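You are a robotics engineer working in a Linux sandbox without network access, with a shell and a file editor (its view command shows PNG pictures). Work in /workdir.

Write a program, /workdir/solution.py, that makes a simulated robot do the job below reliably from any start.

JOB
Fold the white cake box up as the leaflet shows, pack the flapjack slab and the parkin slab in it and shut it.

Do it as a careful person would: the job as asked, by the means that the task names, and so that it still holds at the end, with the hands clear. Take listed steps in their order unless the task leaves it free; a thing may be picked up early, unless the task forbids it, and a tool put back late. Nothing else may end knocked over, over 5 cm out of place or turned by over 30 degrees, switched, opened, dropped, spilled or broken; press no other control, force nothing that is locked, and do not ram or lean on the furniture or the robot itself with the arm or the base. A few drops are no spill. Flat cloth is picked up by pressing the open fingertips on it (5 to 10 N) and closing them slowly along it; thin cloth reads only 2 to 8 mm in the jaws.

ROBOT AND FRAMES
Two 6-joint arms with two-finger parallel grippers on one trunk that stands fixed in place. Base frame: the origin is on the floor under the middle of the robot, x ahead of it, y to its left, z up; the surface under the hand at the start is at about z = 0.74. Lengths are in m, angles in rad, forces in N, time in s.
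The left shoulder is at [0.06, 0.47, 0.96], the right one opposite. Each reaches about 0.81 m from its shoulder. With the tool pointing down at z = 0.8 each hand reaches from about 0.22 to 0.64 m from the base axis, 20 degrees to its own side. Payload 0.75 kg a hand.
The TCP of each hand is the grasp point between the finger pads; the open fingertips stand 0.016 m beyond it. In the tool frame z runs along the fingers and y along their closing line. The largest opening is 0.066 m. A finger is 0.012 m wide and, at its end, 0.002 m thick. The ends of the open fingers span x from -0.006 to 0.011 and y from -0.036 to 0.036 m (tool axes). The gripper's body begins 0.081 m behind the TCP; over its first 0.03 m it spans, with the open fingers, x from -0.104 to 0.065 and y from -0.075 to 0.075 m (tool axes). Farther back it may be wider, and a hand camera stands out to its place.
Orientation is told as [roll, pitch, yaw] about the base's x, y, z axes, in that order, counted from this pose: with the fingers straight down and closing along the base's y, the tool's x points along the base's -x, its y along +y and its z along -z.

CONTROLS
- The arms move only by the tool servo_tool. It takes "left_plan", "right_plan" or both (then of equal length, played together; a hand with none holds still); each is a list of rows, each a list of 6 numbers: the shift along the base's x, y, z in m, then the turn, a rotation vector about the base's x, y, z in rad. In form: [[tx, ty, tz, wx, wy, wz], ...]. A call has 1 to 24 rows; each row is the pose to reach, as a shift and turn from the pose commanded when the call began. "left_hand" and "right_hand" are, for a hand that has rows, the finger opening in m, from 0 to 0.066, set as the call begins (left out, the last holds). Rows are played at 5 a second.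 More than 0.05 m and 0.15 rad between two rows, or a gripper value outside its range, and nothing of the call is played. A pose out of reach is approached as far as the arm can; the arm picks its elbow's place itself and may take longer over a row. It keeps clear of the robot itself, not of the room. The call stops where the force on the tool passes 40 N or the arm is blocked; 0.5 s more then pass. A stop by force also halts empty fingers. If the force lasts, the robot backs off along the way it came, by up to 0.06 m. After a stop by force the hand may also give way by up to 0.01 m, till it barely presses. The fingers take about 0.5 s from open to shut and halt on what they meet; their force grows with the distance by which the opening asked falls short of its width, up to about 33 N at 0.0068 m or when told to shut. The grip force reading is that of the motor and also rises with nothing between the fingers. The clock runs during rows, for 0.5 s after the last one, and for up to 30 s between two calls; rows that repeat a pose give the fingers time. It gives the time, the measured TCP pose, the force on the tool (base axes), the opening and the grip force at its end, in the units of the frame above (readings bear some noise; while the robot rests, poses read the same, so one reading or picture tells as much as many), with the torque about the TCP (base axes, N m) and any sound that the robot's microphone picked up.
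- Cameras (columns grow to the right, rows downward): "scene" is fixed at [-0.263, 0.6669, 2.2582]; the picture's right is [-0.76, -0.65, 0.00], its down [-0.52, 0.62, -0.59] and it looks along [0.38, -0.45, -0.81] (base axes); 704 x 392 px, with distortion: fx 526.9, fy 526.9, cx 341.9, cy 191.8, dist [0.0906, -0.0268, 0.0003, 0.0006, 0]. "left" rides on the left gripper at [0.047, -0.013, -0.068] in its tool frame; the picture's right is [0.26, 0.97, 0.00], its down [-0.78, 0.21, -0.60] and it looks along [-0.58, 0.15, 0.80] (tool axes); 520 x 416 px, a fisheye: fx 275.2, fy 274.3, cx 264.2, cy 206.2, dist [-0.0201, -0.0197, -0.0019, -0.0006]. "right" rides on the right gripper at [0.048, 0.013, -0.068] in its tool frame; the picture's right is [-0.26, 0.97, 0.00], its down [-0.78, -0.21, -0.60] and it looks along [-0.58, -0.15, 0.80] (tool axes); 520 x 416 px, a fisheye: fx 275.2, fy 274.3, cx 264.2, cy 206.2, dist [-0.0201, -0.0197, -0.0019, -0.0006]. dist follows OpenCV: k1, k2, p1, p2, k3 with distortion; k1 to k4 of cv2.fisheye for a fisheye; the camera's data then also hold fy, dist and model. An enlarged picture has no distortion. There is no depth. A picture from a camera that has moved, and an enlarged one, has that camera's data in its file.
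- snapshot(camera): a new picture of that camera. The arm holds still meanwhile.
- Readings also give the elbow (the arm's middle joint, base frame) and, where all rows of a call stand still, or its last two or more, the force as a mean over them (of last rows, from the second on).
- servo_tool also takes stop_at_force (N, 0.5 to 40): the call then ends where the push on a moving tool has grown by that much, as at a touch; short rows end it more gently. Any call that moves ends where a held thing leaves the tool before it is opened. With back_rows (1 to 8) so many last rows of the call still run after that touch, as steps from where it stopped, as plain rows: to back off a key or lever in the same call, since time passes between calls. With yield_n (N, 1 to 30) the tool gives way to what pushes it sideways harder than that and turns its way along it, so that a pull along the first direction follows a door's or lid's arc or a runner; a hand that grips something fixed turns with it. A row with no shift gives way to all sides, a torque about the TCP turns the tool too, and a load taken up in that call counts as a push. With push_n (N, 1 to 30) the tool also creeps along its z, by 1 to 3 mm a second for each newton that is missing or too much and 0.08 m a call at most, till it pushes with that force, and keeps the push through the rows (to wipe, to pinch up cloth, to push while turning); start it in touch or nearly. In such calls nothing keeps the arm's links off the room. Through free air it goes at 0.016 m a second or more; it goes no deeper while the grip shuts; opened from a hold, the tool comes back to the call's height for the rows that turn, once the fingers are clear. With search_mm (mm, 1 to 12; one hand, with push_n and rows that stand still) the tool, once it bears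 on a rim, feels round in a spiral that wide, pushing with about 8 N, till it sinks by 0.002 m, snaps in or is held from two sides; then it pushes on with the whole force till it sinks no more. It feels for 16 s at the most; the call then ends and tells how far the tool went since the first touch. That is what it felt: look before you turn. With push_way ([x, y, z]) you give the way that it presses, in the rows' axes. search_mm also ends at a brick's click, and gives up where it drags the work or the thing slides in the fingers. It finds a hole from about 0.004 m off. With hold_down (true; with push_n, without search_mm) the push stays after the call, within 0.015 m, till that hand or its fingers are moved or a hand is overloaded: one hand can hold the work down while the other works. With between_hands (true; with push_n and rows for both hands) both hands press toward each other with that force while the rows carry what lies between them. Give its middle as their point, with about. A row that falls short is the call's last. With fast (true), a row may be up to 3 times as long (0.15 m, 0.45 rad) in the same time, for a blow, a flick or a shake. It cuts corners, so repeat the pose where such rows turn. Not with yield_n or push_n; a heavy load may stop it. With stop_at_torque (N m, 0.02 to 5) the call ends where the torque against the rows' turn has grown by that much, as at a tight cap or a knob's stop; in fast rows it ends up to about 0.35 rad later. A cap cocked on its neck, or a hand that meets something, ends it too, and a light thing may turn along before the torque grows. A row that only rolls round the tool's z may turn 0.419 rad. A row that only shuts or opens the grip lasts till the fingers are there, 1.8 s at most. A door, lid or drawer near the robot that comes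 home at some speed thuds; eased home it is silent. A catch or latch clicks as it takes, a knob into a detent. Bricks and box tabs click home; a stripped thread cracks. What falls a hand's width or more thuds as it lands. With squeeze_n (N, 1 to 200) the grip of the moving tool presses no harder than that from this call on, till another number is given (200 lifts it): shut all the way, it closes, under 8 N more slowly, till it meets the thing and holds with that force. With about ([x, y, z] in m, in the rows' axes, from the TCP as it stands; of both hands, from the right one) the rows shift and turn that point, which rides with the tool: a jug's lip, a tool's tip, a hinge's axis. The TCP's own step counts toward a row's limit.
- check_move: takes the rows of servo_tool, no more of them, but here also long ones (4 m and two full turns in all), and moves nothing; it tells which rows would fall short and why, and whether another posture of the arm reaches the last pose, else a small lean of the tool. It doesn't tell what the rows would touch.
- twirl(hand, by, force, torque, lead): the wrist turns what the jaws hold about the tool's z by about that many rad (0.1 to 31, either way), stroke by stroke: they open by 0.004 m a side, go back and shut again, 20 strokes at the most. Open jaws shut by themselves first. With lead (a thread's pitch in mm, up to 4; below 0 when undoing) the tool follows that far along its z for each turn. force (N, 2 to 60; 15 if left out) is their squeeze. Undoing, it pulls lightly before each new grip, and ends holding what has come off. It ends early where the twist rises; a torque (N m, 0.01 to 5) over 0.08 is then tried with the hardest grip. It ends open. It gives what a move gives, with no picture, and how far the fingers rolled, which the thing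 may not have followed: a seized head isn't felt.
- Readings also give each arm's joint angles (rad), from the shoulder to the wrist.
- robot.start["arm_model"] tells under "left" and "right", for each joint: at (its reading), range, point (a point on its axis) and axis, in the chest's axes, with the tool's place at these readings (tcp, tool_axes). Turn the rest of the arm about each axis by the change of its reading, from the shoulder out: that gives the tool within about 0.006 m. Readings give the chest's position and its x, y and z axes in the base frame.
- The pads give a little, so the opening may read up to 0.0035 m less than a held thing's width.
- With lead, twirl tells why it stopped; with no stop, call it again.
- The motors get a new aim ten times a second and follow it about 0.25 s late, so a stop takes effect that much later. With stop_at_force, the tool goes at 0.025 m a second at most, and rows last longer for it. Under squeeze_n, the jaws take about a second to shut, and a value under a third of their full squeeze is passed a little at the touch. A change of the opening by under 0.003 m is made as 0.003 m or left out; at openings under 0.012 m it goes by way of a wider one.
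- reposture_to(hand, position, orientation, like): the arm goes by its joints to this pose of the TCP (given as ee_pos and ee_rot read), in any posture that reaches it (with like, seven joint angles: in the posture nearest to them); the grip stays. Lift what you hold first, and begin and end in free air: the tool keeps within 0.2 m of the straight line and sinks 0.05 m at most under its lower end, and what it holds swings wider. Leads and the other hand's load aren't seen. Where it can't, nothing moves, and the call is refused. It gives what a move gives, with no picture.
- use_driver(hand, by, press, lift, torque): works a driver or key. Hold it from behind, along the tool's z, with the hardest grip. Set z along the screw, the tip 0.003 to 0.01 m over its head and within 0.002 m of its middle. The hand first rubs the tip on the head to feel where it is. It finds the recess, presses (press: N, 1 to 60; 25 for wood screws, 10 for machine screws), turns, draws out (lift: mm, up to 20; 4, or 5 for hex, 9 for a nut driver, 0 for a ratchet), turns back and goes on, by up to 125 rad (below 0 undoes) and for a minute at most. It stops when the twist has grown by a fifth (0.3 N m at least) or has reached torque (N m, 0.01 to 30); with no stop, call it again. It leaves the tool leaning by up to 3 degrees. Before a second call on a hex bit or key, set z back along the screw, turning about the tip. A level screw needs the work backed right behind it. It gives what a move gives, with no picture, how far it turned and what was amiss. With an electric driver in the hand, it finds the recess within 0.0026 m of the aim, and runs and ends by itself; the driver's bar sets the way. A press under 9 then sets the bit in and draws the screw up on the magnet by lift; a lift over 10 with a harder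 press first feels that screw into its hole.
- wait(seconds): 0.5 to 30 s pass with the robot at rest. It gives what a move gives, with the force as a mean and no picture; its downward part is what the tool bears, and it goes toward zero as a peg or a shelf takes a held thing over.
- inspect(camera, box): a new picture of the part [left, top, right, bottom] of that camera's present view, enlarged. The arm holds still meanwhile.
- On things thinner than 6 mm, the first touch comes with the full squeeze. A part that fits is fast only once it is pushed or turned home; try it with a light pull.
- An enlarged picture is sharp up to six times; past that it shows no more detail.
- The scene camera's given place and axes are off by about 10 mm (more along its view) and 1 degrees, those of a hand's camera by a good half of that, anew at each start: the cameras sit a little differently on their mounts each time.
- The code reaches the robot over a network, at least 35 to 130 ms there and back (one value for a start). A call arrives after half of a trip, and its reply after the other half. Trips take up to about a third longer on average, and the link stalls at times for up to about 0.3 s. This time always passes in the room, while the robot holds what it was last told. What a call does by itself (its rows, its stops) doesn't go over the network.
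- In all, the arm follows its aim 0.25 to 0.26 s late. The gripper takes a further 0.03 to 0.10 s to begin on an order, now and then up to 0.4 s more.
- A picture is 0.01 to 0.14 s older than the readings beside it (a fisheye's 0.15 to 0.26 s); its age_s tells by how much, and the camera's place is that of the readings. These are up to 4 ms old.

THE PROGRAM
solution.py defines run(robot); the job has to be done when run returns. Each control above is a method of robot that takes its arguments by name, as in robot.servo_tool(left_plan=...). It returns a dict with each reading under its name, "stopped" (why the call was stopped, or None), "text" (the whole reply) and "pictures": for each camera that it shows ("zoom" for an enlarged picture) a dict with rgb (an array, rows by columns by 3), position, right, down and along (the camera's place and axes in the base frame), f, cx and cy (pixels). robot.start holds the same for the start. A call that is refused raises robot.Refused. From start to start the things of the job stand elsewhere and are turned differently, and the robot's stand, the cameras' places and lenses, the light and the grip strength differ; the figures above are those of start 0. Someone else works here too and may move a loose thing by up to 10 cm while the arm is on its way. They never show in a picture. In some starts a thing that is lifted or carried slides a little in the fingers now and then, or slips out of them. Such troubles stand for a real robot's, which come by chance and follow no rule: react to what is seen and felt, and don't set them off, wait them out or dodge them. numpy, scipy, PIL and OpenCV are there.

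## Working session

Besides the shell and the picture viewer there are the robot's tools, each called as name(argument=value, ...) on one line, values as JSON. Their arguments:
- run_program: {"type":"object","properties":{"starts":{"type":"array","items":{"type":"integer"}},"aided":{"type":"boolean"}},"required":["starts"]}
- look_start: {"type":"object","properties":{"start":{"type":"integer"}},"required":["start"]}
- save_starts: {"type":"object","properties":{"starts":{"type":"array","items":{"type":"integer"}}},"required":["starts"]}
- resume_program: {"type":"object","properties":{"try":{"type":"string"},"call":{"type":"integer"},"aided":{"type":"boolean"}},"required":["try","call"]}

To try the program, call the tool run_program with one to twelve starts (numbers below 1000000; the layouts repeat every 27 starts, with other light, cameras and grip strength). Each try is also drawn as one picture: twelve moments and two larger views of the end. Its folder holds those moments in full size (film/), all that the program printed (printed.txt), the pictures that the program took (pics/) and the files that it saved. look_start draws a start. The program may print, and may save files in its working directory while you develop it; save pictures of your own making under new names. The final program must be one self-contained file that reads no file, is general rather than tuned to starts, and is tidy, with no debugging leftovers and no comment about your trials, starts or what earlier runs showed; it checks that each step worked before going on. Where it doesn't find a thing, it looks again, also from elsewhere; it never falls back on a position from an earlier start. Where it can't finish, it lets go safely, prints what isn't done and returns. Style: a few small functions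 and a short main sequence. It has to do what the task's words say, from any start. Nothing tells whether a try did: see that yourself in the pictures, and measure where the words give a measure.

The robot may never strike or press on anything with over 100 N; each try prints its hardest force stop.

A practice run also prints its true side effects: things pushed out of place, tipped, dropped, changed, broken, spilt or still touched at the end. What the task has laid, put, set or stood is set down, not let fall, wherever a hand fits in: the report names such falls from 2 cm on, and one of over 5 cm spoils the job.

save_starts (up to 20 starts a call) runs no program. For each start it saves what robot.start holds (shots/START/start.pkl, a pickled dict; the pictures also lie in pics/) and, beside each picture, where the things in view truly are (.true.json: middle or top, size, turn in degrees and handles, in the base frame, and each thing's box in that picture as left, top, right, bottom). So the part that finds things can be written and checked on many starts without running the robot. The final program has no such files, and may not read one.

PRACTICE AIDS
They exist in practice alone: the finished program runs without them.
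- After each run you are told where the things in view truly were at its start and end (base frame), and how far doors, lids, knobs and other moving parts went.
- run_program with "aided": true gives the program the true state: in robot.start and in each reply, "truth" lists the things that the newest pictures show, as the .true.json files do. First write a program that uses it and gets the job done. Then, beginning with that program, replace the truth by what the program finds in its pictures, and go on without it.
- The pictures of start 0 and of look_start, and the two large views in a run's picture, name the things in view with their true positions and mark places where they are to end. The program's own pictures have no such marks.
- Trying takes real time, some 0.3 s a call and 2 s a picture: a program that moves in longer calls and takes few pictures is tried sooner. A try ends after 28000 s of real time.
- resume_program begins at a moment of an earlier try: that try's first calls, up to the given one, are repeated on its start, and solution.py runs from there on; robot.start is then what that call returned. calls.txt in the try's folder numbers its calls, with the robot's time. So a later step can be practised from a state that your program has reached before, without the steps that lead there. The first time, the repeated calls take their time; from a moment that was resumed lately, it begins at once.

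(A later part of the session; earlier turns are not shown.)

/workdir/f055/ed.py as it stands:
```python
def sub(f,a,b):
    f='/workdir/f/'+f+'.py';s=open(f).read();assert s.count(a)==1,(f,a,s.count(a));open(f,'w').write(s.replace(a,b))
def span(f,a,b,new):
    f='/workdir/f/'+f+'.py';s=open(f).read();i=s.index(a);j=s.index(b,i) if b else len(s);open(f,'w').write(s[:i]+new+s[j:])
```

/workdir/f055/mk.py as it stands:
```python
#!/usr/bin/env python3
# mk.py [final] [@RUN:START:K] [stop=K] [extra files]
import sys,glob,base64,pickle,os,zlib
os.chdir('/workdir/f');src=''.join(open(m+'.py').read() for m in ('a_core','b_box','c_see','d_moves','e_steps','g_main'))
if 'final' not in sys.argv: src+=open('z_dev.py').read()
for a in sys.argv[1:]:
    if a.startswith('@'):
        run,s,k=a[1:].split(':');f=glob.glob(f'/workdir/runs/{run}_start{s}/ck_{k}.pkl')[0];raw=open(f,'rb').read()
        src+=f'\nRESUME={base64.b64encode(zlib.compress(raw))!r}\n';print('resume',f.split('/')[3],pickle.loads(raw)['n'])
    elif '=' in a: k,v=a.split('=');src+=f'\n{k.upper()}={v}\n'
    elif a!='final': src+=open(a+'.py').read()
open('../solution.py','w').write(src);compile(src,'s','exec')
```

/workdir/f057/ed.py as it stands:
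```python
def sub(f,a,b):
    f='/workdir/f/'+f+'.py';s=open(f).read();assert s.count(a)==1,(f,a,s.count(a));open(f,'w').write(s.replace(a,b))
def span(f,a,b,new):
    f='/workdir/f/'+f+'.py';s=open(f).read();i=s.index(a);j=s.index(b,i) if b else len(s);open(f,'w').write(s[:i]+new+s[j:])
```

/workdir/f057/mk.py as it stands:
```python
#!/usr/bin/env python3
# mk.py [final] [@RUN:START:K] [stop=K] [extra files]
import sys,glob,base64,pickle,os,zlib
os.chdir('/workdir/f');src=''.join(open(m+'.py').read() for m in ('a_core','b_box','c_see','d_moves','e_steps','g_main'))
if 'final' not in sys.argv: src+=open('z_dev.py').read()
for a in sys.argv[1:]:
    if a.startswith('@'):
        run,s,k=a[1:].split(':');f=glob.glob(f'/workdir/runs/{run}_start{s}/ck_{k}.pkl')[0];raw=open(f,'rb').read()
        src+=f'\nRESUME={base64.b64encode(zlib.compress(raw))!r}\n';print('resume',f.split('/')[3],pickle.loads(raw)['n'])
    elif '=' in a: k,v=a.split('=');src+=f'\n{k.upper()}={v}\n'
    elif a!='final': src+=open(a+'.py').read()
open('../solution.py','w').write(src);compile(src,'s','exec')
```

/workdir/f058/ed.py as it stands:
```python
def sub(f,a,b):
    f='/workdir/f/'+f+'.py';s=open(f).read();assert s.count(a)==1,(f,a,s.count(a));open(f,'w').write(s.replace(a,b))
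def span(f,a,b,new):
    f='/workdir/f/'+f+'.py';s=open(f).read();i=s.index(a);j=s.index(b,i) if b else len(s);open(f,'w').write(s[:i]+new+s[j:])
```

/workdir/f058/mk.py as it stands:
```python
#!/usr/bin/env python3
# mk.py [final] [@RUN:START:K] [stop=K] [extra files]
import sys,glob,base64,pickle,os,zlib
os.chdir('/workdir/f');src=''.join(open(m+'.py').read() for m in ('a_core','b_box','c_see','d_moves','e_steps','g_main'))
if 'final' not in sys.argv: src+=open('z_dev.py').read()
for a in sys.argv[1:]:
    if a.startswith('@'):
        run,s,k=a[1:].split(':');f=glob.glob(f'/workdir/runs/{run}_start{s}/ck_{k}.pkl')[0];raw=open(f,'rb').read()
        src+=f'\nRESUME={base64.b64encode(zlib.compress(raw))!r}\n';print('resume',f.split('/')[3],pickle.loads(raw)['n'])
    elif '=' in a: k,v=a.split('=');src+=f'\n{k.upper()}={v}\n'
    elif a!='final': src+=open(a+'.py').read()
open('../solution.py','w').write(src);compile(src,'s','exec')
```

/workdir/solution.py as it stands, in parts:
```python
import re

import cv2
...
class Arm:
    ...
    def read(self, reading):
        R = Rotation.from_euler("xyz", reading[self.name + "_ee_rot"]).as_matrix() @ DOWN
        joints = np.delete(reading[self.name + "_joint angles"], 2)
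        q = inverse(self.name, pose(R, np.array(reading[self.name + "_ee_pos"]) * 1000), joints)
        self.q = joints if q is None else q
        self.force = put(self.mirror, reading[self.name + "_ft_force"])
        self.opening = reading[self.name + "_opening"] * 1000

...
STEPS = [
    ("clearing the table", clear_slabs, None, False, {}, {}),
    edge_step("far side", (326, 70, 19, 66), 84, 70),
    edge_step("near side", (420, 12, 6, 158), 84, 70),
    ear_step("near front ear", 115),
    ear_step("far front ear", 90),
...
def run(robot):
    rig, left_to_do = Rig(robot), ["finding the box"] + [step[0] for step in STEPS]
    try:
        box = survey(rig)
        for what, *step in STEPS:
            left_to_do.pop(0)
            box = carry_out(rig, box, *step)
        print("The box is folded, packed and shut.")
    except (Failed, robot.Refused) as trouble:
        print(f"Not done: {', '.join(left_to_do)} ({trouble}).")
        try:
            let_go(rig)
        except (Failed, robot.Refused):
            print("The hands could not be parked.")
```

```bash
cd /workdir/f; python3 - <<'E'
exec(open('ed.py').read())
sub('a_core','import re\n','''"""Fold the white cake box up as its leaflet shows, pack the flapjack and parkin slabs in it and shut it.

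The hand cameras and the arms are calibrated on the flat blank. A model of the card's panels is then fitted to
new pictures after every step, and a step that has not worked is done again.
"""
import re
''')
sub('g_main','for what, *step in STEPS:','for _, *step in STEPS:')
E
./mk.py final; cp ../solution.py ../final_059.py
```

```text
(no output)
```

run_program(starts=[30,31,33,36,37,43,49,51,54,56,38,41])

```text
start 30: the program ran to its end; ended at 1372 s after 683 calls; force stops 0; side effects: none; picture: runs/059_start30/film.png
truly, at the start (base frame, m): white cake box middle [0.423, -0.049, 0.741], turned 0.0 degrees; flapjack slab middle [0.517, -0.402, 0.75], turned 89.0 degrees; white cake box inside top [0.423, -0.047, 0.743], turned 0.0 degrees; parkin slab middle [0.362, 0.371, 0.75], turned 60.0 degrees; white cake box left front ear middle [0.317, -0.15, 0.741], turned to -0.0 degrees (shut 90.0, open 0.0); white cake box left back ear middle [0.319, 0.053, 0.741], turned to 0.0 degrees (shut 90.0, open 0.0); white cake box left lid wing middle [0.33, 0.152, 0.741], turned to 0.0 degrees (shut 90.0, open 0.0); white cake box left side middle [0.317, -0.048, 0.741], turned to -0.0 degrees (shut 90.0, open 0.0); white cake box front wall middle [0.422, -0.149, 0.741], turned to -0.0 degrees (shut 90.0, open 0.0); white cake box wall top middle [0.422, -0.177, 0.741], turned to -0.0 degrees (shut 90.0, open 0.0); white cake box inner wall middle [0.422, -0.204, 0.741], turned to 0.0 degrees (shut 90.0, open 0.0); white cake box back wall middle [0.424, 0.052, 0.741], turned to -0.0 degrees (shut 90.0, open 0.0); white cake box lid middle [0.425, 0.148, 0.741], turned to 0.0 degrees (shut 90.0, open 0.0); white cake box lid flap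 middle [0.426, 0.239, 0.741], turned to 0.0 degrees (shut 90.0, open 0.0); white cake box right lid wing middle [0.52, 0.15, 0.741], turned to 0.0 degrees (shut 90.0, open 0.0); white cake box right front ear middle [0.528, -0.152, 0.741], turned to -0.0 degrees (shut 90.0, open 0.0)
truly, at the end (base frame, m): white cake box wall top middle [0.352, -0.086, 0.79], turned to 89.4 degrees (shut 90.0, open 0.0); white cake box front wall middle [0.352, -0.09, 0.766], turned to 89.4 degrees (shut 90.0, open 0.0); white cake box inner wall middle [0.352, -0.083, 0.766], turned to 89.7 degrees (shut 90.0, open 0.0); white cake box back wall middle [0.353, 0.065, 0.766], turned to 87.5 degrees (shut 90.0, open 0.0); white cake box lid middle [0.352, -0.006, 0.788], turned to 93.7 degrees (shut 90.0, open 0.0); white cake box left lid wing middle [0.278, -0.008, 0.77], turned to 98.6 degrees (shut 90.0, open 0.0); white cake box left side middle [0.271, -0.012, 0.766], turned to 89.7 degrees (shut 90.0, open 0.0); white cake box right side middle [0.434, -0.013, 0.766], turned to 89.7 degrees (shut 90.0, open 0.0)
truly, parts that move: white cake box left front ear turns from 90 (shut) to 0 (open) degrees: -0 at the start, -23.5 to 143.6 on the way, 89.6 at the end; white cake box left back ear turns from 90 (shut) to 0 (open) degrees: 0 at the start, -23.5 to 152.7 on the way, 89.4 at the end; white cake box left lid wing turns from 90 (shut) to 0 (open) degrees: 0 at the start, 0 to 167.7 on the way, 98.6 at the end; white cake box left side turns from 90 (shut) to 0 (open) degrees: -0 at the start, -0 to 144.6 on the way, 89.7 at the end; white cake box front wall turns from 90 (shut) to 0 (open) degrees: -0 at the start, -0 to 90.5 on the way, 89.4 at the end; white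 cake box wall top turns from 90 (shut) to 0 (open) degrees: -0 at the start, -0 to 97.7 on the way, 89.4 at the end; white cake box inner wall turns from 90 (shut) to 0 (open) degrees: 0 at the start, 0 to 112.6 on the way, 89.7 at the end; white cake box back wall turns from 90 (shut) to 0 (open) degrees: -0 at the start, -0.5 to 90.6 on the way, 87.5 at the end
The box is folded, packed and shut.

start 31: the program ran to its end; ended at 1535 s after 772 calls; force stops 0; side effects: none; picture: runs/059_start31/film.png
truly, at the start (base frame, m): white cake box middle [0.396, -0.109, 0.741], turned -5.0 degrees; flapjack slab middle [0.517, -0.426, 0.75], turned -117.0 degrees; white cake box inside top [0.396, -0.107, 0.743], turned -5.0 degrees; parkin slab middle [0.305, 0.37, 0.75], turned -129.0 degrees; white cake box left lid wing middle [0.317, 0.097, 0.741], turned to 0.0 degrees (shut 90.0, open 0.0); white cake box lid middle [0.412, 0.086, 0.741], turned to 0.0 degrees (shut 90.0, open 0.0); white cake box left back ear middle [0.299, -0.001, 0.741], turned to 0.0 degrees (shut 90.0, open 0.0); white cake box back wall middle [0.404, -0.009, 0.741], turned to -0.0 degrees (shut 90.0, open 0.0); white cake box lid flap middle [0.419, 0.177, 0.741], turned to 0.0 degrees (shut 90.0, open 0.0); white cake box inner wall middle [0.384, -0.264, 0.741], turned to 0.0 degrees (shut 90.0, open 0.0); white cake box wall top middle [0.386, -0.237, 0.741], turned to -0.0 degrees (shut 90.0, open 0.0); white cake box right lid wing middle [0.507, 0.082, 0.741], turned to 0.0 degrees (shut 90.0, open 0.0); white cake box front wall middle [0.388, -0.21, 0.741], turned to -0.0 degrees (shut 90.0, open 0.0); white cake box left front ear middle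 [0.283, -0.203, 0.741], turned to -0.0 degrees (shut 90.0, open 0.0); white cake box left side middle [0.291, -0.101, 0.741], turned to -0.0 degrees (shut 90.0, open 0.0); white cake box right back ear middle [0.509, -0.018, 0.741], turned to 0.0 degrees (shut 90.0, open 0.0)
truly, at the end (base frame, m): white cake box wall top middle [0.339, -0.092, 0.79], turned to 89.8 degrees (shut 90.0, open 0.0); white cake box front wall middle [0.339, -0.095, 0.766], turned to 89.4 degrees (shut 90.0, open 0.0); white cake box inner wall middle [0.339, -0.088, 0.766], turned to 89.4 degrees (shut 90.0, open 0.0); white cake box back wall middle [0.34, 0.059, 0.766], turned to 87.7 degrees (shut 90.0, open 0.0); white cake box lid middle [0.34, -0.011, 0.788], turned to 93.3 degrees (shut 90.0, open 0.0); white cake box left side middle [0.258, -0.018, 0.766], turned to 89.7 degrees (shut 90.0, open 0.0); white cake box right side middle [0.421, -0.019, 0.766], turned to 89.8 degrees (shut 90.0, open 0.0)
truly, parts that move: white cake box left lid wing turns from 90 (shut) to 0 (open) degrees: 0 at the start, 0 to 166.5 on the way, 98.3 at the end; white cake box lid turns from 90 (shut) to 0 (open) degrees: 0 at the start, -0.5 to 94.7 on the way, 93.3 at the end; white cake box left back ear turns from 90 (shut) to 0 (open) degrees: 0 at the start, -25.5 to 156.9 on the way, 91.8 at the end; white cake box back wall turns from 90 (shut) to 0 (open) degrees: -0 at the start, -0.1 to 90.6 on the way, 87.7 at the end; white cake box lid flap turns from 90 (shut) to 0 (open) degrees: 0 at the start, 0 to 123.8 on the way, 86.4 at the end; white cake box inner wall turns from 90 (shut) to 0 (open) degrees: 0 at the start, 0 to 110.9 on the way, 89.4 at the end; white cake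 box wall top turns from 90 (shut) to 0 (open) degrees: -0 at the start, -0 to 97.5 on the way, 89.8 at the end; white cake box right lid wing turns from 90 (shut) to 0 (open) degrees: 0 at the start, 0 to 172 on the way, 101.5 at the end
The box is folded, packed and shut.

start 33: the program ran to its end; ended at 1212 s after 625 calls; force stops 0; side effects: none; picture: runs/059_start33/film.png
truly, at the start (base frame, m): white cake box middle [0.384, -0.069, 0.741], turned 0.0 degrees; flapjack slab middle [0.555, -0.346, 0.75], turned 44.0 degrees; white cake box inside top [0.384, -0.067, 0.743], turned 0.0 degrees; parkin slab middle [0.569, 0.322, 0.75], turned 42.0 degrees; white cake box lid middle [0.386, 0.127, 0.741], turned to 0.0 degrees (shut 90.0, open 0.0); white cake box back wall middle [0.385, 0.032, 0.741], turned to -0.0 degrees (shut 90.0, open 0.0); white cake box left lid wing middle [0.291, 0.131, 0.741], turned to 0.0 degrees (shut 90.0, open 0.0); white cake box left back ear middle [0.28, 0.032, 0.741], turned to 0.0 degrees (shut 90.0, open 0.0); white cake box lid flap middle [0.387, 0.218, 0.741], turned to 0.0 degrees (shut 90.0, open 0.0); white cake box right lid wing middle [0.481, 0.129, 0.741], turned to 0.0 degrees (shut 90.0, open 0.0); white cake box right back ear middle [0.491, 0.03, 0.741], turned to 0.0 degrees (shut 90.0, open 0.0); white cake box left side middle [0.279, -0.068, 0.741], turned to -0.0 degrees (shut 90.0, open 0.0); white cake box right side middle [0.49, -0.07, 0.741], turned to -0.0 degrees (shut 90.0, open 0.0); white cake box front wall middle [0.384, -0.17, 0.741], turned to -0.0 degrees (shut 90.0, open 0.0); white cake box left front ear middle [0.278, -0.171, 0.741], turned to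 -0.0 degrees (shut 90.0, open 0.0); white cake box wall top middle [0.383, -0.197, 0.741], turned to -0.0 degrees (shut 90.0, open 0.0)
truly, at the end (base frame, m): white cake box middle [0.337, -0.018, 0.741], turned -2.0 degrees; white cake box wall top middle [0.335, -0.091, 0.79], turned to 88.8 degrees (shut 90.0, open 0.0); white cake box front wall middle [0.335, -0.095, 0.766], turned to 89.4 degrees (shut 90.0, open 0.0); white cake box inner wall middle [0.335, -0.088, 0.766], turned to 90.3 degrees (shut 90.0, open 0.0); white cake box lid flap middle [0.335, -0.083, 0.768], turned to 86.8 degrees (shut 90.0, open 0.0); white cake box back wall middle [0.339, 0.06, 0.766], turned to 87.8 degrees (shut 90.0, open 0.0); white cake box lid middle [0.337, -0.011, 0.789], turned to 92.9 degrees (shut 90.0, open 0.0); white cake box right side middle [0.418, -0.02, 0.766], turned to 89.8 degrees (shut 90.0, open 0.0); white cake box left side middle [0.255, -0.016, 0.766], turned to 89.8 degrees (shut 90.0, open 0.0)
truly, parts that move: white cake box lid turns from 90 (shut) to 0 (open) degrees: 0 at the start, -0.4 to 94.7 on the way, 92.9 at the end; white cake box back wall turns from 90 (shut) to 0 (open) degrees: -0 at the start, -0.4 to 90.7 on the way, 87.8 at the end; white cake box left lid wing turns from 90 (shut) to 0 (open) degrees: 0 at the start, 0 to 165.7 on the way, 97.8 at the end; white cake box left back ear turns from 90 (shut) to 0 (open) degrees: 0 at the start, -25.8 to 162.4 on the way, 92.8 at the end; white cake box lid flap turns from 90 (shut) to 0 (open) degrees: 0 at the start, 0 to 128.1 on the way, 86.8 at the end; white cake box right lid wing turns from 90 (shut) to 0 (open) degrees: 0 at the start, 0 to 169.2 on the way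, 99.8 at the end; white cake box right back ear turns from 90 (shut) to 0 (open) degrees: 0 at the start, -21.9 to 163 on the way, 92.9 at the end; white cake box left side turns from 90 (shut) to 0 (open) degrees: -0 at the start, -0 to 145.4 on the way, 89.8 at the end
The box is folded, packed and shut.

start 36: the program ran to its end; ended at 1207 s after 635 calls; force stops 0; side effects: none; picture: runs/059_start36/film.png
truly, at the start (base frame, m): white cake box middle [0.45, -0.102, 0.741], turned 23.0 degrees; flapjack slab middle [0.342, -0.338, 0.75], turned 3.0 degrees; white cake box inside top [0.45, -0.1, 0.743], turned 23.0 degrees; parkin slab middle [0.541, 0.326, 0.75], turned -47.0 degrees; white cake box left front ear middle [0.392, -0.237, 0.741], turned to -0.0 degrees (shut 90.0, open 0.0); white cake box left side middle [0.353, -0.142, 0.741], turned to -0.0 degrees (shut 90.0, open 0.0); white cake box lid middle [0.375, 0.079, 0.741], turned to 0.0 degrees (shut 90.0, open 0.0); white cake box left lid wing middle [0.286, 0.046, 0.741], turned to 0.0 degrees (shut 90.0, open 0.0); white cake box front wall middle [0.489, -0.195, 0.741], turned to -0.0 degrees (shut 90.0, open 0.0); white cake box wall top middle [0.5, -0.22, 0.741], turned to -0.0 degrees (shut 90.0, open 0.0); white cake box back wall middle [0.411, -0.009, 0.741], turned to -0.0 degrees (shut 90.0, open 0.0); white cake box lid flap middle [0.34, 0.163, 0.741], turned to 0.0 degrees (shut 90.0, open 0.0); white cake box inner wall middle [0.51, -0.245, 0.741], turned to 0.0 degrees (shut 90.0, open 0.0); white cake box left back ear middle [0.314, -0.05, 0.741], turned to 0.0 degrees (shut 90.0, open 0.0); white cake box right lid wing middle [0.461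, 0.119, 0.741], turned to 0.0 degrees (shut 90.0, open 0.0); white cake box right back ear middle [0.509, 0.031, 0.741], turned to 0.0 degrees (shut 90.0, open 0.0)
truly, at the end (base frame, m): white cake box middle [0.346, -0.015, 0.741], turned 0.0 degrees; white cake box wall top middle [0.346, -0.089, 0.79], turned to 90.1 degrees (shut 90.0, open 0.0); white cake box front wall middle [0.346, -0.092, 0.766], turned to 89.4 degrees (shut 90.0, open 0.0); white cake box lid flap middle [0.346, -0.08, 0.772], turned to 87.6 degrees (shut 90.0, open 0.0); white cake box back wall middle [0.346, 0.063, 0.766], turned to 87.4 degrees (shut 90.0, open 0.0); white cake box lid middle [0.346, -0.008, 0.79], turned to 91.9 degrees (shut 90.0, open 0.0); white cake box left side middle [0.264, -0.015, 0.766], turned to 89.8 degrees (shut 90.0, open 0.0); white cake box right side middle [0.427, -0.015, 0.766], turned to 89.7 degrees (shut 90.0, open 0.0)
truly, parts that move: white cake box left front ear turns from 90 (shut) to 0 (open) degrees: -0 at the start, -20.9 to 139.9 on the way, 89.6 at the end; white cake box left side turns from 90 (shut) to 0 (open) degrees: -0 at the start, -0 to 143.7 on the way, 89.8 at the end; white cake box lid turns from 90 (shut) to 0 (open) degrees: 0 at the start, -0.2 to 95 on the way, 91.9 at the end; white cake box left lid wing turns from 90 (shut) to 0 (open) degrees: 0 at the start, 0 to 167.8 on the way, 98.9 at the end; white cake box front wall turns from 90 (shut) to 0 (open) degrees: -0 at the start, -0 to 90.5 on the way, 89.4 at the end; white cake box wall top turns from 90 (shut) to 0 (open) degrees: -0 at the start, -0 to 97.6 on the way, 90.1 at the end; white cake box back wall turns from 90 (shut) to 0 (open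) degrees: -0 at the start, -0.3 to 90.6 on the way, 87.4 at the end; white cake box lid flap turns from 90 (shut) to 0 (open) degrees: 0 at the start, 0 to 123.6 on the way, 87.6 at the end
The box is folded, packed and shut.

start 37: the program ran to its end; ended at 1249 s after 648 calls; force stops 0; side effects: none; picture: runs/059_start37/film.png
truly, at the start (base frame, m): white cake box middle [0.354, -0.033, 0.741], turned -32.0 degrees; flapjack slab middle [0.295, -0.283, 0.75], turned -45.0 degrees; white cake box inside top [0.355, -0.031, 0.743], turned -32.0 degrees; parkin slab middle [0.298, 0.386, 0.75], turned -76.0 degrees; white cake box front wall middle [0.3, -0.118, 0.741], turned to -0.0 degrees (shut 90.0, open 0.0); white cake box wall top middle [0.286, -0.141, 0.741], turned to -0.0 degrees (shut 90.0, open 0.0); white cake box inner wall middle [0.271, -0.164, 0.741], turned to 0.0 degrees (shut 90.0, open 0.0); white cake box right front ear middle [0.388, -0.176, 0.741], turned to -0.0 degrees (shut 90.0, open 0.0); white cake box right side middle [0.443, -0.089, 0.741], turned to -0.0 degrees (shut 90.0, open 0.0); white cake box left back ear middle [0.319, 0.108, 0.741], turned to 0.0 degrees (shut 90.0, open 0.0); white cake box left front ear middle [0.21, -0.063, 0.741], turned to -0.0 degrees (shut 90.0, open 0.0); white cake box left side middle [0.265, 0.024, 0.741], turned to -0.0 degrees (shut 90.0, open 0.0); white cake box left lid wing middle [0.381, 0.187, 0.741], turned to 0.0 degrees (shut 90.0, open 0.0); white cake box back wall middle [0.408, 0.052, 0.741], turned to -0.0 degrees (shut 90.0, open 0.0); white cake box right back ear middle [0.497, -0.005, 0.741], turned to 0.0 degrees (shut 90.0,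 open 0.0); white cake box lid middle [0.46, 0.133, 0.741], turned to 0.0 degrees (shut 90.0, open 0.0)
truly, at the end (base frame, m): white cake box wall top middle [0.343, -0.084, 0.79], turned to 90.0 degrees (shut 90.0, open 0.0); white cake box front wall middle [0.343, -0.087, 0.766], turned to 89.4 degrees (shut 90.0, open 0.0); white cake box inner wall middle [0.343, -0.08, 0.766], turned to 89.2 degrees (shut 90.0, open 0.0); white cake box lid flap middle [0.343, -0.076, 0.768], turned to 86.3 degrees (shut 90.0, open 0.0); white cake box back wall middle [0.345, 0.067, 0.766], turned to 87.5 degrees (shut 90.0, open 0.0); white cake box lid middle [0.344, -0.003, 0.788], turned to 93.4 degrees (shut 90.0, open 0.0); white cake box left side middle [0.262, -0.009, 0.766], turned to 89.7 degrees (shut 90.0, open 0.0); white cake box right side middle [0.426, -0.012, 0.766], turned to 89.7 degrees (shut 90.0, open 0.0)
truly, parts that move: white cake box front wall turns from 90 (shut) to 0 (open) degrees: -0 at the start, -0 to 90.5 on the way, 89.4 at the end; white cake box wall top turns from 90 (shut) to 0 (open) degrees: -0 at the start, -0 to 97.5 on the way, 90 at the end; white cake box inner wall turns from 90 (shut) to 0 (open) degrees: 0 at the start, 0 to 108.5 on the way, 89.2 at the end; white cake box right front ear turns from 90 (shut) to 0 (open) degrees: -0 at the start, -12.7 to 140.9 on the way, 89.6 at the end; white cake box right side turns from 90 (shut) to 0 (open) degrees: -0 at the start, -0 to 140.6 on the way, 89.7 at the end; white cake box left back ear turns from 90 (shut) to 0 (open) degrees: 0 at the start, -18.6 to 156.2 on the way, 89.6 at the end; white cake box left front ear turns from 90 (shut) to 0 (open) degrees: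 -0 at the start, -18.7 to 147.3 on the way, 89.6 at the end; white cake box left side turns from 90 (shut) to 0 (open) degrees: -0 at the start, -0 to 142.9 on the way, 89.7 at the end
The box is folded, packed and shut.

start 43: the program ran to its end; ended at 1271 s after 628 calls; force stops 0; side effects: none; picture: runs/059_start43/film.png
truly, at the start (base frame, m): white cake box middle [0.4, -0.034, 0.741], turned -164.0 degrees; flapjack slab middle [0.337, -0.443, 0.75], turned -12.0 degrees; white cake box inside top [0.4, -0.036, 0.743], turned -164.0 degrees; parkin slab middle [0.362, 0.338, 0.75], turned 63.0 degrees; white cake box right back ear middle [0.326, -0.16, 0.741], turned to 0.0 degrees (shut 90.0, open 0.0); white cake box right front ear middle [0.27, 0.035, 0.741], turned to -0.0 degrees (shut 90.0, open 0.0); white cake box inner wall middle [0.357, 0.115, 0.741], turned to 0.0 degrees (shut 90.0, open 0.0); white cake box wall top middle [0.364, 0.089, 0.741], turned to -0.0 degrees (shut 90.0, open 0.0); white cake box right side middle [0.298, -0.063, 0.741], turned to 0.0 degrees (shut 90.0, open 0.0); white cake box front wall middle [0.372, 0.063, 0.741], turned to -0.0 degrees (shut 90.0, open 0.0); white cake box right lid wing middle [0.363, -0.252, 0.741], turned to 0.0 degrees (shut 90.0, open 0.0); white cake box back wall middle [0.427, -0.131, 0.741], turned to -0.0 degrees (shut 90.0, open 0.0); white cake box lid middle [0.453, -0.223, 0.741], turned to 0.0 degrees (shut 90.0, open 0.0); white cake box left front ear middle [0.473, 0.093, 0.741], turned to -0.0 degrees (shut 90.0, open 0.0); white cake box left back ear middle [0.529, -0.102, 0.741], turned to 0.0 degrees (shut 90.0, open 0.0); white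 cake box lid flap middle [0.478, -0.31, 0.741], turned to 0.0 degrees (shut 90.0, open 0.0)
truly, at the end (base frame, m): white cake box wall top middle [0.341, 0.094, 0.79], turned to 89.3 degrees (shut 90.0, open 0.0); white cake box front wall middle [0.34, 0.097, 0.766], turned to 89.4 degrees (shut 90.0, open 0.0); white cake box inner wall middle [0.341, 0.09, 0.766], turned to 89.9 degrees (shut 90.0, open 0.0); white cake box back wall middle [0.342, -0.058, 0.766], turned to 87.6 degrees (shut 90.0, open 0.0); white cake box lid middle [0.341, 0.013, 0.788], turned to 93.8 degrees (shut 90.0, open 0.0); white cake box right lid wing middle [0.267, 0.015, 0.77], turned to 97.9 degrees (shut 90.0, open 0.0); white cake box right side middle [0.26, 0.019, 0.766], turned to 90.0 degrees (shut 90.0, open 0.0); white cake box left side middle [0.423, 0.021, 0.766], turned to 89.7 degrees (shut 90.0, open 0.0)
truly, parts that move: white cake box right back ear turns from 90 (shut) to 0 (open) degrees: 0 at the start, -21.7 to 160.8 on the way, 90.7 at the end; white cake box right front ear turns from 90 (shut) to 0 (open) degrees: -0 at the start, -21.7 to 139.2 on the way, 89.6 at the end; white cake box inner wall turns from 90 (shut) to 0 (open) degrees: 0 at the start, 0 to 108.4 on the way, 89.9 at the end; white cake box wall top turns from 90 (shut) to 0 (open) degrees: -0 at the start, -0 to 98.1 on the way, 89.3 at the end; white cake box right side turns from 90 (shut) to 0 (open) degrees: 0 at the start, 0 to 143.9 on the way, 90 at the end; white cake box front wall turns from 90 (shut) to 0 (open) degrees: -0 at the start, -0 to 90.5 on the way, 89.4 at the end; white cake box right lid wing turns from 90 (shut) to 0 (open) degrees: 0 at the start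, 0 to 165.9 on the way, 97.9 at the end; white cake box back wall turns from 90 (shut) to 0 (open) degrees: -0 at the start, -0.4 to 90.6 on the way, 87.6 at the end
The box is folded, packed and shut.

start 49: the program ran to its end; ended at 1352 s after 691 calls; force stops 0; side effects: none; picture: runs/059_start49/film.png
truly, at the start (base frame, m): white cake box middle [0.392, -0.032, 0.741], turned 16.0 degrees; flapjack slab middle [0.414, -0.342, 0.75], turned 114.0 degrees; white cake box inside top [0.391, -0.031, 0.743], turned 16.0 degrees; parkin slab middle [0.504, 0.331, 0.75], turned -102.0 degrees; white cake box lid middle [0.339, 0.157, 0.741], turned to 0.0 degrees (shut 90.0, open 0.0); white cake box right lid wing middle [0.43, 0.185, 0.741], turned to 0.0 degrees (shut 90.0, open 0.0); white cake box lid flap middle [0.315, 0.244, 0.741], turned to 0.0 degrees (shut 90.0, open 0.0); white cake box inner wall middle [0.433, -0.182, 0.741], turned to 0.0 degrees (shut 90.0, open 0.0); white cake box back wall middle [0.365, 0.065, 0.741], turned to -0.0 degrees (shut 90.0, open 0.0); white cake box wall top middle [0.426, -0.156, 0.741], turned to -0.0 degrees (shut 90.0, open 0.0); white cake box right back ear middle [0.466, 0.093, 0.741], turned to 0.0 degrees (shut 90.0, open 0.0); white cake box left lid wing middle [0.246, 0.134, 0.741], turned to 0.0 degrees (shut 90.0, open 0.0); white cake box front wall middle [0.419, -0.129, 0.741], turned to -0.0 degrees (shut 90.0, open 0.0); white cake box left front ear middle [0.317, -0.159, 0.741], turned to -0.0 degrees (shut 90.0, open 0.0); white cake box left back ear middle [0.263, 0.036, 0.741], turned to 0.0 degrees (shut 90.0, open 0.0); white cake box right front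 ear middle [0.521, -0.103, 0.741], turned to -0.0 degrees (shut 90.0, open 0.0)
truly, at the end (base frame, m): white cake box wall top middle [0.354, -0.094, 0.79], turned to 89.2 degrees (shut 90.0, open 0.0); white cake box front wall middle [0.354, -0.097, 0.766], turned to 89.4 degrees (shut 90.0, open 0.0); white cake box inner wall middle [0.354, -0.09, 0.766], turned to 90.0 degrees (shut 90.0, open 0.0); white cake box lid flap middle [0.354, -0.086, 0.769], turned to 86.6 degrees (shut 90.0, open 0.0); white cake box back wall middle [0.354, 0.057, 0.766], turned to 87.5 degrees (shut 90.0, open 0.0); white cake box lid middle [0.354, -0.013, 0.789], turned to 93.0 degrees (shut 90.0, open 0.0); white cake box left side middle [0.273, -0.02, 0.766], turned to 89.7 degrees (shut 90.0, open 0.0); white cake box right side middle [0.436, -0.021, 0.766], turned to 89.7 degrees (shut 90.0, open 0.0)
truly, parts that move: white cake box lid turns from 90 (shut) to 0 (open) degrees: 0 at the start, -0.3 to 95.1 on the way, 93 at the end; white cake box right lid wing turns from 90 (shut) to 0 (open) degrees: 0 at the start, 0 to 171.1 on the way, 100.6 at the end; white cake box lid flap turns from 90 (shut) to 0 (open) degrees: 0 at the start, 0 to 125.6 on the way, 86.6 at the end; white cake box inner wall turns from 90 (shut) to 0 (open) degrees: 0 at the start, 0 to 107.4 on the way, 90 at the end; white cake box back wall turns from 90 (shut) to 0 (open) degrees: -0 at the start, -0.4 to 90.6 on the way, 87.5 at the end; white cake box wall top turns from 90 (shut) to 0 (open) degrees: -0 at the start, -0 to 97.8 on the way, 89.2 at the end; white cake box right back ear turns from 90 (shut) to 0 (open) degrees: 0 at the start, -17.6 to 161.3 on the way, 89.8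 at the end; white cake box left lid wing turns from 90 (shut) to 0 (open) degrees: 0 at the start, 0 to 168.6 on the way, 99.2 at the end
The box is folded, packed and shut.

start 51: the program ran to its end; ended at 1465 s after 745 calls; force stops 0; side effects: none; picture: runs/059_start51/film.png
truly, at the start (base frame, m): white cake box middle [0.426, 0.035, 0.741], turned 5.0 degrees; flapjack slab middle [0.443, -0.399, 0.75], turned 51.0 degrees; white cake box inside top [0.425, 0.037, 0.743], turned 5.0 degrees; parkin slab middle [0.551, 0.352, 0.75], turned 132.0 degrees; white cake box lid middle [0.407, 0.231, 0.741], turned to 0.0 degrees (shut 90.0, open 0.0); white cake box left lid wing middle [0.312, 0.225, 0.741], turned to 0.0 degrees (shut 90.0, open 0.0); white cake box back wall middle [0.416, 0.136, 0.741], turned to -0.0 degrees (shut 90.0, open 0.0); white cake box left back ear middle [0.311, 0.125, 0.741], turned to 0.0 degrees (shut 90.0, open 0.0); white cake box lid flap middle [0.398, 0.321, 0.741], turned to 0.0 degrees (shut 90.0, open 0.0); white cake box right lid wing middle [0.501, 0.243, 0.741], turned to 0.0 degrees (shut 90.0, open 0.0); white cake box left front ear middle [0.33, -0.077, 0.741], turned to -0.0 degrees (shut 90.0, open 0.0); white cake box right back ear middle [0.521, 0.145, 0.741], turned to 0.0 degrees (shut 90.0, open 0.0); white cake box left side middle [0.32, 0.025, 0.741], turned to -0.0 degrees (shut 90.0, open 0.0); white cake box inner wall middle [0.44, -0.119, 0.741], turned to 0.0 degrees (shut 90.0, open 0.0); white cake box wall top middle [0.438, -0.092, 0.741], turned to -0.0 degrees (shut 90.0, open 0.0); white cake box front wall middle [0.435, -0.065, 0.741], turned to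 -0.0 degrees (shut 90.0, open 0.0)
truly, at the end (base frame, m): white cake box wall top middle [0.345, -0.084, 0.79], turned to 89.4 degrees (shut 90.0, open 0.0); white cake box front wall middle [0.345, -0.088, 0.766], turned to 89.4 degrees (shut 90.0, open 0.0); white cake box inner wall middle [0.345, -0.081, 0.766], turned to 89.8 degrees (shut 90.0, open 0.0); white cake box back wall middle [0.345, 0.067, 0.766], turned to 87.6 degrees (shut 90.0, open 0.0); white cake box lid middle [0.345, -0.004, 0.787], turned to 94.6 degrees (shut 90.0, open 0.0); white cake box left side middle [0.264, -0.011, 0.766], turned to 89.8 degrees (shut 90.0, open 0.0); white cake box left lid wing middle [0.271, -0.006, 0.769], turned to 98.2 degrees (shut 90.0, open 0.0); white cake box right side middle [0.427, -0.011, 0.766], turned to 89.7 degrees (shut 90.0, open 0.0)
truly, parts that move: white cake box lid turns from 90 (shut) to 0 (open) degrees: 0 at the start, -0.2 to 95.1 on the way, 94.6 at the end; white cake box left lid wing turns from 90 (shut) to 0 (open) degrees: 0 at the start, 0 to 167.5 on the way, 98.2 at the end; white cake box back wall turns from 90 (shut) to 0 (open) degrees: -0 at the start, -0.3 to 90.7 on the way, 87.6 at the end; white cake box left back ear turns from 90 (shut) to 0 (open) degrees: 0 at the start, -24 to 165.2 on the way, 90 at the end; white cake box lid flap turns from 90 (shut) to 0 (open) degrees: 0 at the start, 0 to 116.5 on the way, 85.1 at the end; white cake box right lid wing turns from 90 (shut) to 0 (open) degrees: 0 at the start, 0 to 166.4 on the way, 97.4 at the end; white cake box left front ear turns from 90 (shut) to 0 (open) degrees: -0 at the start, -24 to 138.2 on the way, 89.6 at the end; white cake box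 right back ear turns from 90 (shut) to 0 (open) degrees: 0 at the start, -17.4 to 159 on the way, 89.9 at the end
The box is folded, packed and shut.

start 54: the program ran to its end; ended at 1250 s after 512 calls; force stops 0; side effects: none; picture: runs/059_start54/film.png
truly, at the start (base frame, m): white cake box middle [0.319, -0.126, 0.741], turned -31.0 degrees; flapjack slab middle [0.408, -0.459, 0.75], turned -51.0 degrees; white cake box inside top [0.32, -0.125, 0.743], turned -31.0 degrees; parkin slab middle [0.585, 0.229, 0.75], turned 87.0 degrees; white cake box left lid wing middle [0.339, 0.094, 0.741], turned to 0.0 degrees (shut 90.0, open 0.0); white cake box lid middle [0.42, 0.042, 0.741], turned to 0.0 degrees (shut 90.0, open 0.0); white cake box left back ear middle [0.28, 0.014, 0.741], turned to 0.0 degrees (shut 90.0, open 0.0); white cake box back wall middle [0.371, -0.04, 0.741], turned to -0.0 degrees (shut 90.0, open 0.0); white cake box lid flap middle [0.466, 0.12, 0.741], turned to 0.0 degrees (shut 90.0, open 0.0); white cake box right lid wing middle [0.503, -0.004, 0.741], turned to 0.0 degrees (shut 90.0, open 0.0); white cake box left side middle [0.228, -0.072, 0.741], turned to -0.0 degrees (shut 90.0, open 0.0); white cake box right back ear middle [0.461, -0.095, 0.741], turned to 0.0 degrees (shut 90.0, open 0.0); white cake box right front ear middle [0.357, -0.268, 0.741], turned to -0.0 degrees (shut 90.0, open 0.0); white cake box wall top middle [0.253, -0.236, 0.741], turned to -0.0 degrees (shut 90.0, open 0.0); white cake box front wall middle [0.267, -0.213, 0.741], turned to -0.0 degrees (shut 90.0, open 0.0); white cake box inner wall middle [0.239, -0.26, 0.741], turned to 0.0 degrees (shut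 90.0, open 0.0)
truly, at the end (base frame, m): white cake box middle [0.319, -0.126, 0.741], turned -31.0 degrees; flapjack slab middle [0.448, -0.453, 0.75], turned 0.0 degrees; white cake box inside top [0.32, -0.125, 0.743], turned -31.0 degrees; parkin slab middle [0.659, 0.223, 0.75], turned 88.0 degrees; white cake box right front ear middle [0.357, -0.268, 0.741], turned to -0.0 degrees (shut 90.0, open 0.0); white cake box inner wall middle [0.239, -0.26, 0.741], turned to 0.0 degrees (shut 90.0, open 0.0); white cake box wall top middle [0.253, -0.236, 0.741], turned to -0.0 degrees (shut 90.0, open 0.0); white cake box front wall middle [0.267, -0.213, 0.741], turned to -0.0 degrees (shut 90.0, open 0.0); white cake box right side middle [0.41, -0.181, 0.741], turned to -0.0 degrees (shut 90.0, open 0.0); white cake box left front ear middle [0.176, -0.16, 0.741], turned to -0.0 degrees (shut 90.0, open 0.0); white cake box left lid wing middle [0.339, 0.094, 0.741], turned to 0.0 degrees (shut 90.0, open 0.0); white cake box lid flap middle [0.466, 0.12, 0.741], turned to 0.0 degrees (shut 90.0, open 0.0); white cake box right back ear middle [0.461, -0.095, 0.741], turned to 0.0 degrees (shut 90.0, open 0.0); white cake box left side middle [0.228, -0.072, 0.741], turned to -0.0 degrees (shut 90.0, open 0.0); box leaflet middle [0.66, -0.16, 0.873], turned -91.0 degrees; white cake box back wall middle [0.371, -0.04, 0.741], turned to -0.0 degrees (shut 90.0, open 0.0)
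truly, parts that move: white cake box left lid wing turns from 90 (shut) to 0 (open) degrees: 0 at the start, 0 to 0 on the way, 0 at the end; white cake box lid turns from 90 (shut) to 0 (open) degrees: 0 at the start, 0 to 0 on the way, 0 at the end; white cake box left back ear turns from 90 (shut) to 0 (open) degrees: 0 at the start, 0 to 0 on the way, 0 at the end; white cake box back wall turns from 90 (shut) to 0 (open) degrees: -0 at the start, -0 to -0 on the way, -0 at the end; white cake box lid flap turns from 90 (shut) to 0 (open) degrees: 0 at the start, 0 to 0 on the way, 0 at the end; white cake box right lid wing turns from 90 (shut) to 0 (open) degrees: 0 at the start, 0 to 0 on the way, 0 at the end; white cake box left side turns from 90 (shut) to 0 (open) degrees: -0 at the start, -0 to -0 on the way, -0 at the end; white cake box right back ear turns from 90 (shut) to 0 (open) degrees: 0 at the start, 0 to 0 on the way, 0 at the end
Not done: clearing the table, folding the far side, folding the near side, folding the near front ear, folding the far front ear, folding the front wall, folding the back ears, folding the back wall, folding the far wing, folding the near wing, folding the flap, locking the front wall's tabs, packing the slabs, shutting the lid (the slabs cannot be moved).

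start 56: the program ran to its end; ended at 1387 s after 697 calls; force stops 0; side effects: none; picture: runs/059_start56/film.png
truly, at the start (base frame, m): white cake box middle [0.392, 0.07, 0.741], turned -165.0 degrees; flapjack slab middle [0.275, -0.322, 0.75], turned -161.0 degrees; white cake box inside top [0.393, 0.068, 0.743], turned -165.0 degrees; parkin slab middle [0.467, 0.364, 0.75], turned -141.0 degrees; white cake box right lid wing middle [0.352, -0.147, 0.741], turned to 0.0 degrees (shut 90.0, open 0.0); white cake box right back ear middle [0.317, -0.054, 0.741], turned to 0.0 degrees (shut 90.0, open 0.0); white cake box inner wall middle [0.352, 0.22, 0.741], turned to 0.0 degrees (shut 90.0, open 0.0); white cake box wall top middle [0.359, 0.194, 0.741], turned to -0.0 degrees (shut 90.0, open 0.0); white cake box front wall middle [0.366, 0.167, 0.741], turned to -0.0 degrees (shut 90.0, open 0.0); white cake box lid middle [0.444, -0.12, 0.741], turned to 0.0 degrees (shut 90.0, open 0.0); white cake box back wall middle [0.419, -0.027, 0.741], turned to -0.0 degrees (shut 90.0, open 0.0); white cake box left front ear middle [0.468, 0.196, 0.741], turned to -0.0 degrees (shut 90.0, open 0.0); white cake box right front ear middle [0.264, 0.141, 0.741], turned to -0.0 degrees (shut 90.0, open 0.0); white cake box right side middle [0.29, 0.042, 0.741], turned to -0.0 degrees (shut 90.0, open 0.0); white cake box lid flap middle [0.467, -0.207, 0.741], turned to 0.0 degrees (shut 90.0, open 0.0); white cake box left lid wing middle [0.536, -0.098, 0.741], turned to 0.0 degrees (shut 90.0, open 0.0)
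truly, at the end (base frame, m): white cake box middle [0.342, 0.014, 0.741], turned -180.0 degrees; white cake box wall top middle [0.341, 0.088, 0.79], turned to 89.8 degrees (shut 90.0, open 0.0); white cake box front wall middle [0.341, 0.091, 0.766], turned to 89.4 degrees (shut 90.0, open 0.0); white cake box lid flap middle [0.341, 0.08, 0.771], turned to 87.5 degrees (shut 90.0, open 0.0); white cake box back wall middle [0.342, -0.063, 0.766], turned to 87.4 degrees (shut 90.0, open 0.0); white cake box lid middle [0.342, 0.007, 0.79], turned to 92.1 degrees (shut 90.0, open 0.0); white cake box right side middle [0.26, 0.014, 0.766], turned to 90.0 degrees (shut 90.0, open 0.0); white cake box left side middle [0.423, 0.015, 0.766], turned to 89.7 degrees (shut 90.0, open 0.0)
truly, parts that move: white cake box right lid wing turns from 90 (shut) to 0 (open) degrees: 0 at the start, 0 to 166.9 on the way, 98.1 at the end; white cake box right back ear turns from 90 (shut) to 0 (open) degrees: 0 at the start, -19.5 to 162.9 on the way, 90.1 at the end; white cake box inner wall turns from 90 (shut) to 0 (open) degrees: 0 at the start, 0 to 109 on the way, 89.3 at the end; white cake box wall top turns from 90 (shut) to 0 (open) degrees: -0 at the start, -0 to 97.5 on the way, 89.8 at the end; white cake box front wall turns from 90 (shut) to 0 (open) degrees: -0 at the start, -0 to 90.5 on the way, 89.4 at the end; white cake box lid turns from 90 (shut) to 0 (open) degrees: 0 at the start, -0.5 to 95.1 on the way, 92.1 at the end; white cake box back wall turns from 90 (shut) to 0 (open) degrees: -0 at the start, -0.2 to 90.7 on the way, 87.4 at the end; white cake box left front ear turns from 90 (shut) to 0 (open) degrees: -0 at the start, -13.3 to 139.9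 on the way, 89.6 at the end
The box is folded, packed and shut.

start 38: the program ran to its end; ended at 1350 s after 703 calls; force stops 0; side effects: none; picture: runs/059_start38/film.png
truly, at the start (base frame, m): white cake box middle [0.336, 0.004, 0.741], turned 1.0 degrees; flapjack slab middle [0.413, -0.319, 0.75], turned -60.0 degrees; white cake box inside top [0.336, 0.006, 0.743], turned 1.0 degrees; parkin slab middle [0.545, 0.309, 0.75], turned 88.0 degrees; white cake box wall top middle [0.338, -0.124, 0.741], turned to -0.0 degrees (shut 90.0, open 0.0); white cake box front wall middle [0.338, -0.097, 0.741], turned to -0.0 degrees (shut 90.0, open 0.0); white cake box inner wall middle [0.339, -0.151, 0.741], turned to 0.0 degrees (shut 90.0, open 0.0); white cake box left front ear middle [0.232, -0.101, 0.741], turned to -0.0 degrees (shut 90.0, open 0.0); white cake box right front ear middle [0.443, -0.096, 0.741], turned to -0.0 degrees (shut 90.0, open 0.0); white cake box left side middle [0.23, 0.002, 0.741], turned to -0.0 degrees (shut 90.0, open 0.0); white cake box right side middle [0.441, 0.007, 0.741], turned to -0.0 degrees (shut 90.0, open 0.0); white cake box back wall middle [0.333, 0.105, 0.741], turned to -0.0 degrees (shut 90.0, open 0.0); white cake box lid middle [0.331, 0.2, 0.741], turned to 0.0 degrees (shut 90.0, open 0.0); white cake box left back ear middle [0.228, 0.102, 0.741], turned to 0.0 degrees (shut 90.0, open 0.0); white cake box left lid wing middle [0.236, 0.201, 0.741], turned to 0.0 degrees (shut 90.0, open 0.0); white cake box right lid wing middle [0.427, 0.206, 0.741], turned to 0.0 degrees (shut 90.0, open 0.0)
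truly, at the end (base frame, m): white cake box wall top middle [0.34, -0.091, 0.79], turned to 89.0 degrees (shut 90.0, open 0.0); white cake box front wall middle [0.34, -0.094, 0.766], turned to 89.4 degrees (shut 90.0, open 0.0); white cake box inner wall middle [0.34, -0.087, 0.766], turned to 90.1 degrees (shut 90.0, open 0.0); white cake box lid flap middle [0.34, -0.083, 0.768], turned to 86.7 degrees (shut 90.0, open 0.0); white cake box back wall middle [0.343, 0.06, 0.766], turned to 87.6 degrees (shut 90.0, open 0.0); white cake box lid middle [0.342, -0.01, 0.789], turned to 93.0 degrees (shut 90.0, open 0.0); white cake box left side middle [0.26, -0.016, 0.766], turned to 89.7 degrees (shut 90.0, open 0.0); white cake box right side middle [0.423, -0.019, 0.766], turned to 89.7 degrees (shut 90.0, open 0.0)
truly, parts that move: white cake box wall top turns from 90 (shut) to 0 (open) degrees: -0 at the start, -0 to 97.6 on the way, 89 at the end; white cake box front wall turns from 90 (shut) to 0 (open) degrees: -0 at the start, -0 to 90.5 on the way, 89.4 at the end; white cake box inner wall turns from 90 (shut) to 0 (open) degrees: 0 at the start, 0 to 110.4 on the way, 90.1 at the end; white cake box left front ear turns from 90 (shut) to 0 (open) degrees: -0 at the start, -17.4 to 142.9 on the way, 89.6 at the end; white cake box right front ear turns from 90 (shut) to 0 (open) degrees: -0 at the start, -20.3 to 147.4 on the way, 89.6 at the end; white cake box left side turns from 90 (shut) to 0 (open) degrees: -0 at the start, -0 to 142.4 on the way, 89.7 at the end; white cake box right side turns from 90 (shut) to 0 (open) degrees: -0 at the start, -0 to 143.5 on the way, 89.7 at the end; white cake box back wall turns from 90 (shut) to 0 (open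) degrees: -0 at the start, -0.6 to 90.6 on the way, 87.6 at the end
The box is folded, packed and shut.

start 41: the program ran to its end; ended at 1416 s after 708 calls; force stops 0; side effects: none; picture: runs/059_start41/film.png
truly, at the start (base frame, m): white cake box middle [0.431, 0.036, 0.741], turned 108.0 degrees; flapjack slab middle [0.528, -0.381, 0.75], turned 112.0 degrees; white cake box inside top [0.429, 0.035, 0.743], turned 108.0 degrees; parkin slab middle [0.44, 0.287, 0.75], turned -109.0 degrees; white cake box left back ear middle [0.369, -0.096, 0.741], turned to 0.0 degrees (shut 90.0, open 0.0); white cake box left lid wing middle [0.272, -0.118, 0.741], turned to 0.0 degrees (shut 90.0, open 0.0); white cake box left side middle [0.465, -0.064, 0.741], turned to -0.0 degrees (shut 90.0, open 0.0); white cake box right back ear middle [0.303, 0.104, 0.741], turned to 0.0 degrees (shut 90.0, open 0.0); white cake box right side middle [0.398, 0.136, 0.741], turned to 0.0 degrees (shut 90.0, open 0.0); white cake box back wall middle [0.335, 0.004, 0.741], turned to -0.0 degrees (shut 90.0, open 0.0); white cake box lid middle [0.245, -0.026, 0.741], turned to 0.0 degrees (shut 90.0, open 0.0); white cake box right lid wing middle [0.212, 0.063, 0.741], turned to 0.0 degrees (shut 90.0, open 0.0); white cake box right front ear middle [0.495, 0.168, 0.741], turned to -0.0 degrees (shut 90.0, open 0.0); white cake box left front ear middle [0.562, -0.032, 0.741], turned to -0.0 degrees (shut 90.0, open 0.0); white cake box lid flap middle [0.159, -0.055, 0.741], turned to 0.0 degrees (shut 90.0, open 0.0); white cake box front wall middle [0.527, 0.068, 0.741], turned to -0.0 degrees (shut 90.0, open 0.0)
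truly, at the end (base frame, m): white cake box middle [0.351, 0.062, 0.741], turned 178.0 degrees; flapjack slab middle [0.316, 0.062, 0.753], turned -93.0 degrees; white cake box inside top [0.351, 0.06, 0.743], turned 178.0 degrees; parkin slab middle [0.378, 0.052, 0.753], turned -93.0 degrees; white cake box wall top middle [0.354, 0.135, 0.79], turned to 89.9 degrees (shut 90.0, open 0.0); white cake box front wall middle [0.354, 0.139, 0.766], turned to 89.4 degrees (shut 90.0, open 0.0); white cake box lid flap middle [0.349, 0.011, 0.931], turned to 23.0 degrees (shut 90.0, open 0.0); white cake box lid middle [0.348, -0.023, 0.848], turned to 54.5 degrees (shut 90.0, open 0.0); white cake box right side middle [0.269, 0.065, 0.766], turned to 89.2 degrees (shut 90.0, open 0.0); white cake box left lid wing middle [0.422, -0.008, 0.846], turned to 99.7 degrees (shut 90.0, open 0.0); white cake box right lid wing middle [0.273, -0.001, 0.846], turned to 94.6 degrees (shut 90.0, open 0.0); white cake box left side middle [0.433, 0.059, 0.766], turned to 89.2 degrees (shut 90.0, open 0.0); white cake box back wall middle [0.348, -0.029, 0.761], turned to 52.5 degrees (shut 90.0, open 0.0); white cake box left back ear middle [0.403, -0.014, 0.766], turned to 88.5 degrees (shut 90.0, open 0.0); white cake box right back ear middle [0.293, -0.01, 0.766], turned to 88.8 degrees (shut 90.0, open 0.0)
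truly, parts that move: white cake box left back ear turns from 90 (shut) to 0 (open) degrees: 0 at the start, -19.4 to 161.9 on the way, 88.5 at the end; white cake box left lid wing turns from 90 (shut) to 0 (open) degrees: 0 at the start, 0 to 169.9 on the way, 99.7 at the end; white cake box left side turns from 90 (shut) to 0 (open) degrees: -0 at the start, -0 to 143.1 on the way, 89.2 at the end; white cake box right back ear turns from 90 (shut) to 0 (open) degrees: 0 at the start, -13.9 to 158.2 on the way, 88.8 at the end; white cake box right side turns from 90 (shut) to 0 (open) degrees: 0 at the start, 0 to 141.2 on the way, 89.2 at the end; white cake box back wall turns from 90 (shut) to 0 (open) degrees: -0 at the start, -0.2 to 90.9 on the way, 52.5 at the end; white cake box lid turns from 90 (shut) to 0 (open) degrees: 0 at the start, -0.2 to 90.1 on the way, 54.5 at the end; white cake box right lid wing turns from 90 (shut) to 0 (open) degrees: 0 at the start, 0 to 161.1 on the way, 94.6 at the end
Not done: shutting the lid (the back wall does not stay folded).
```

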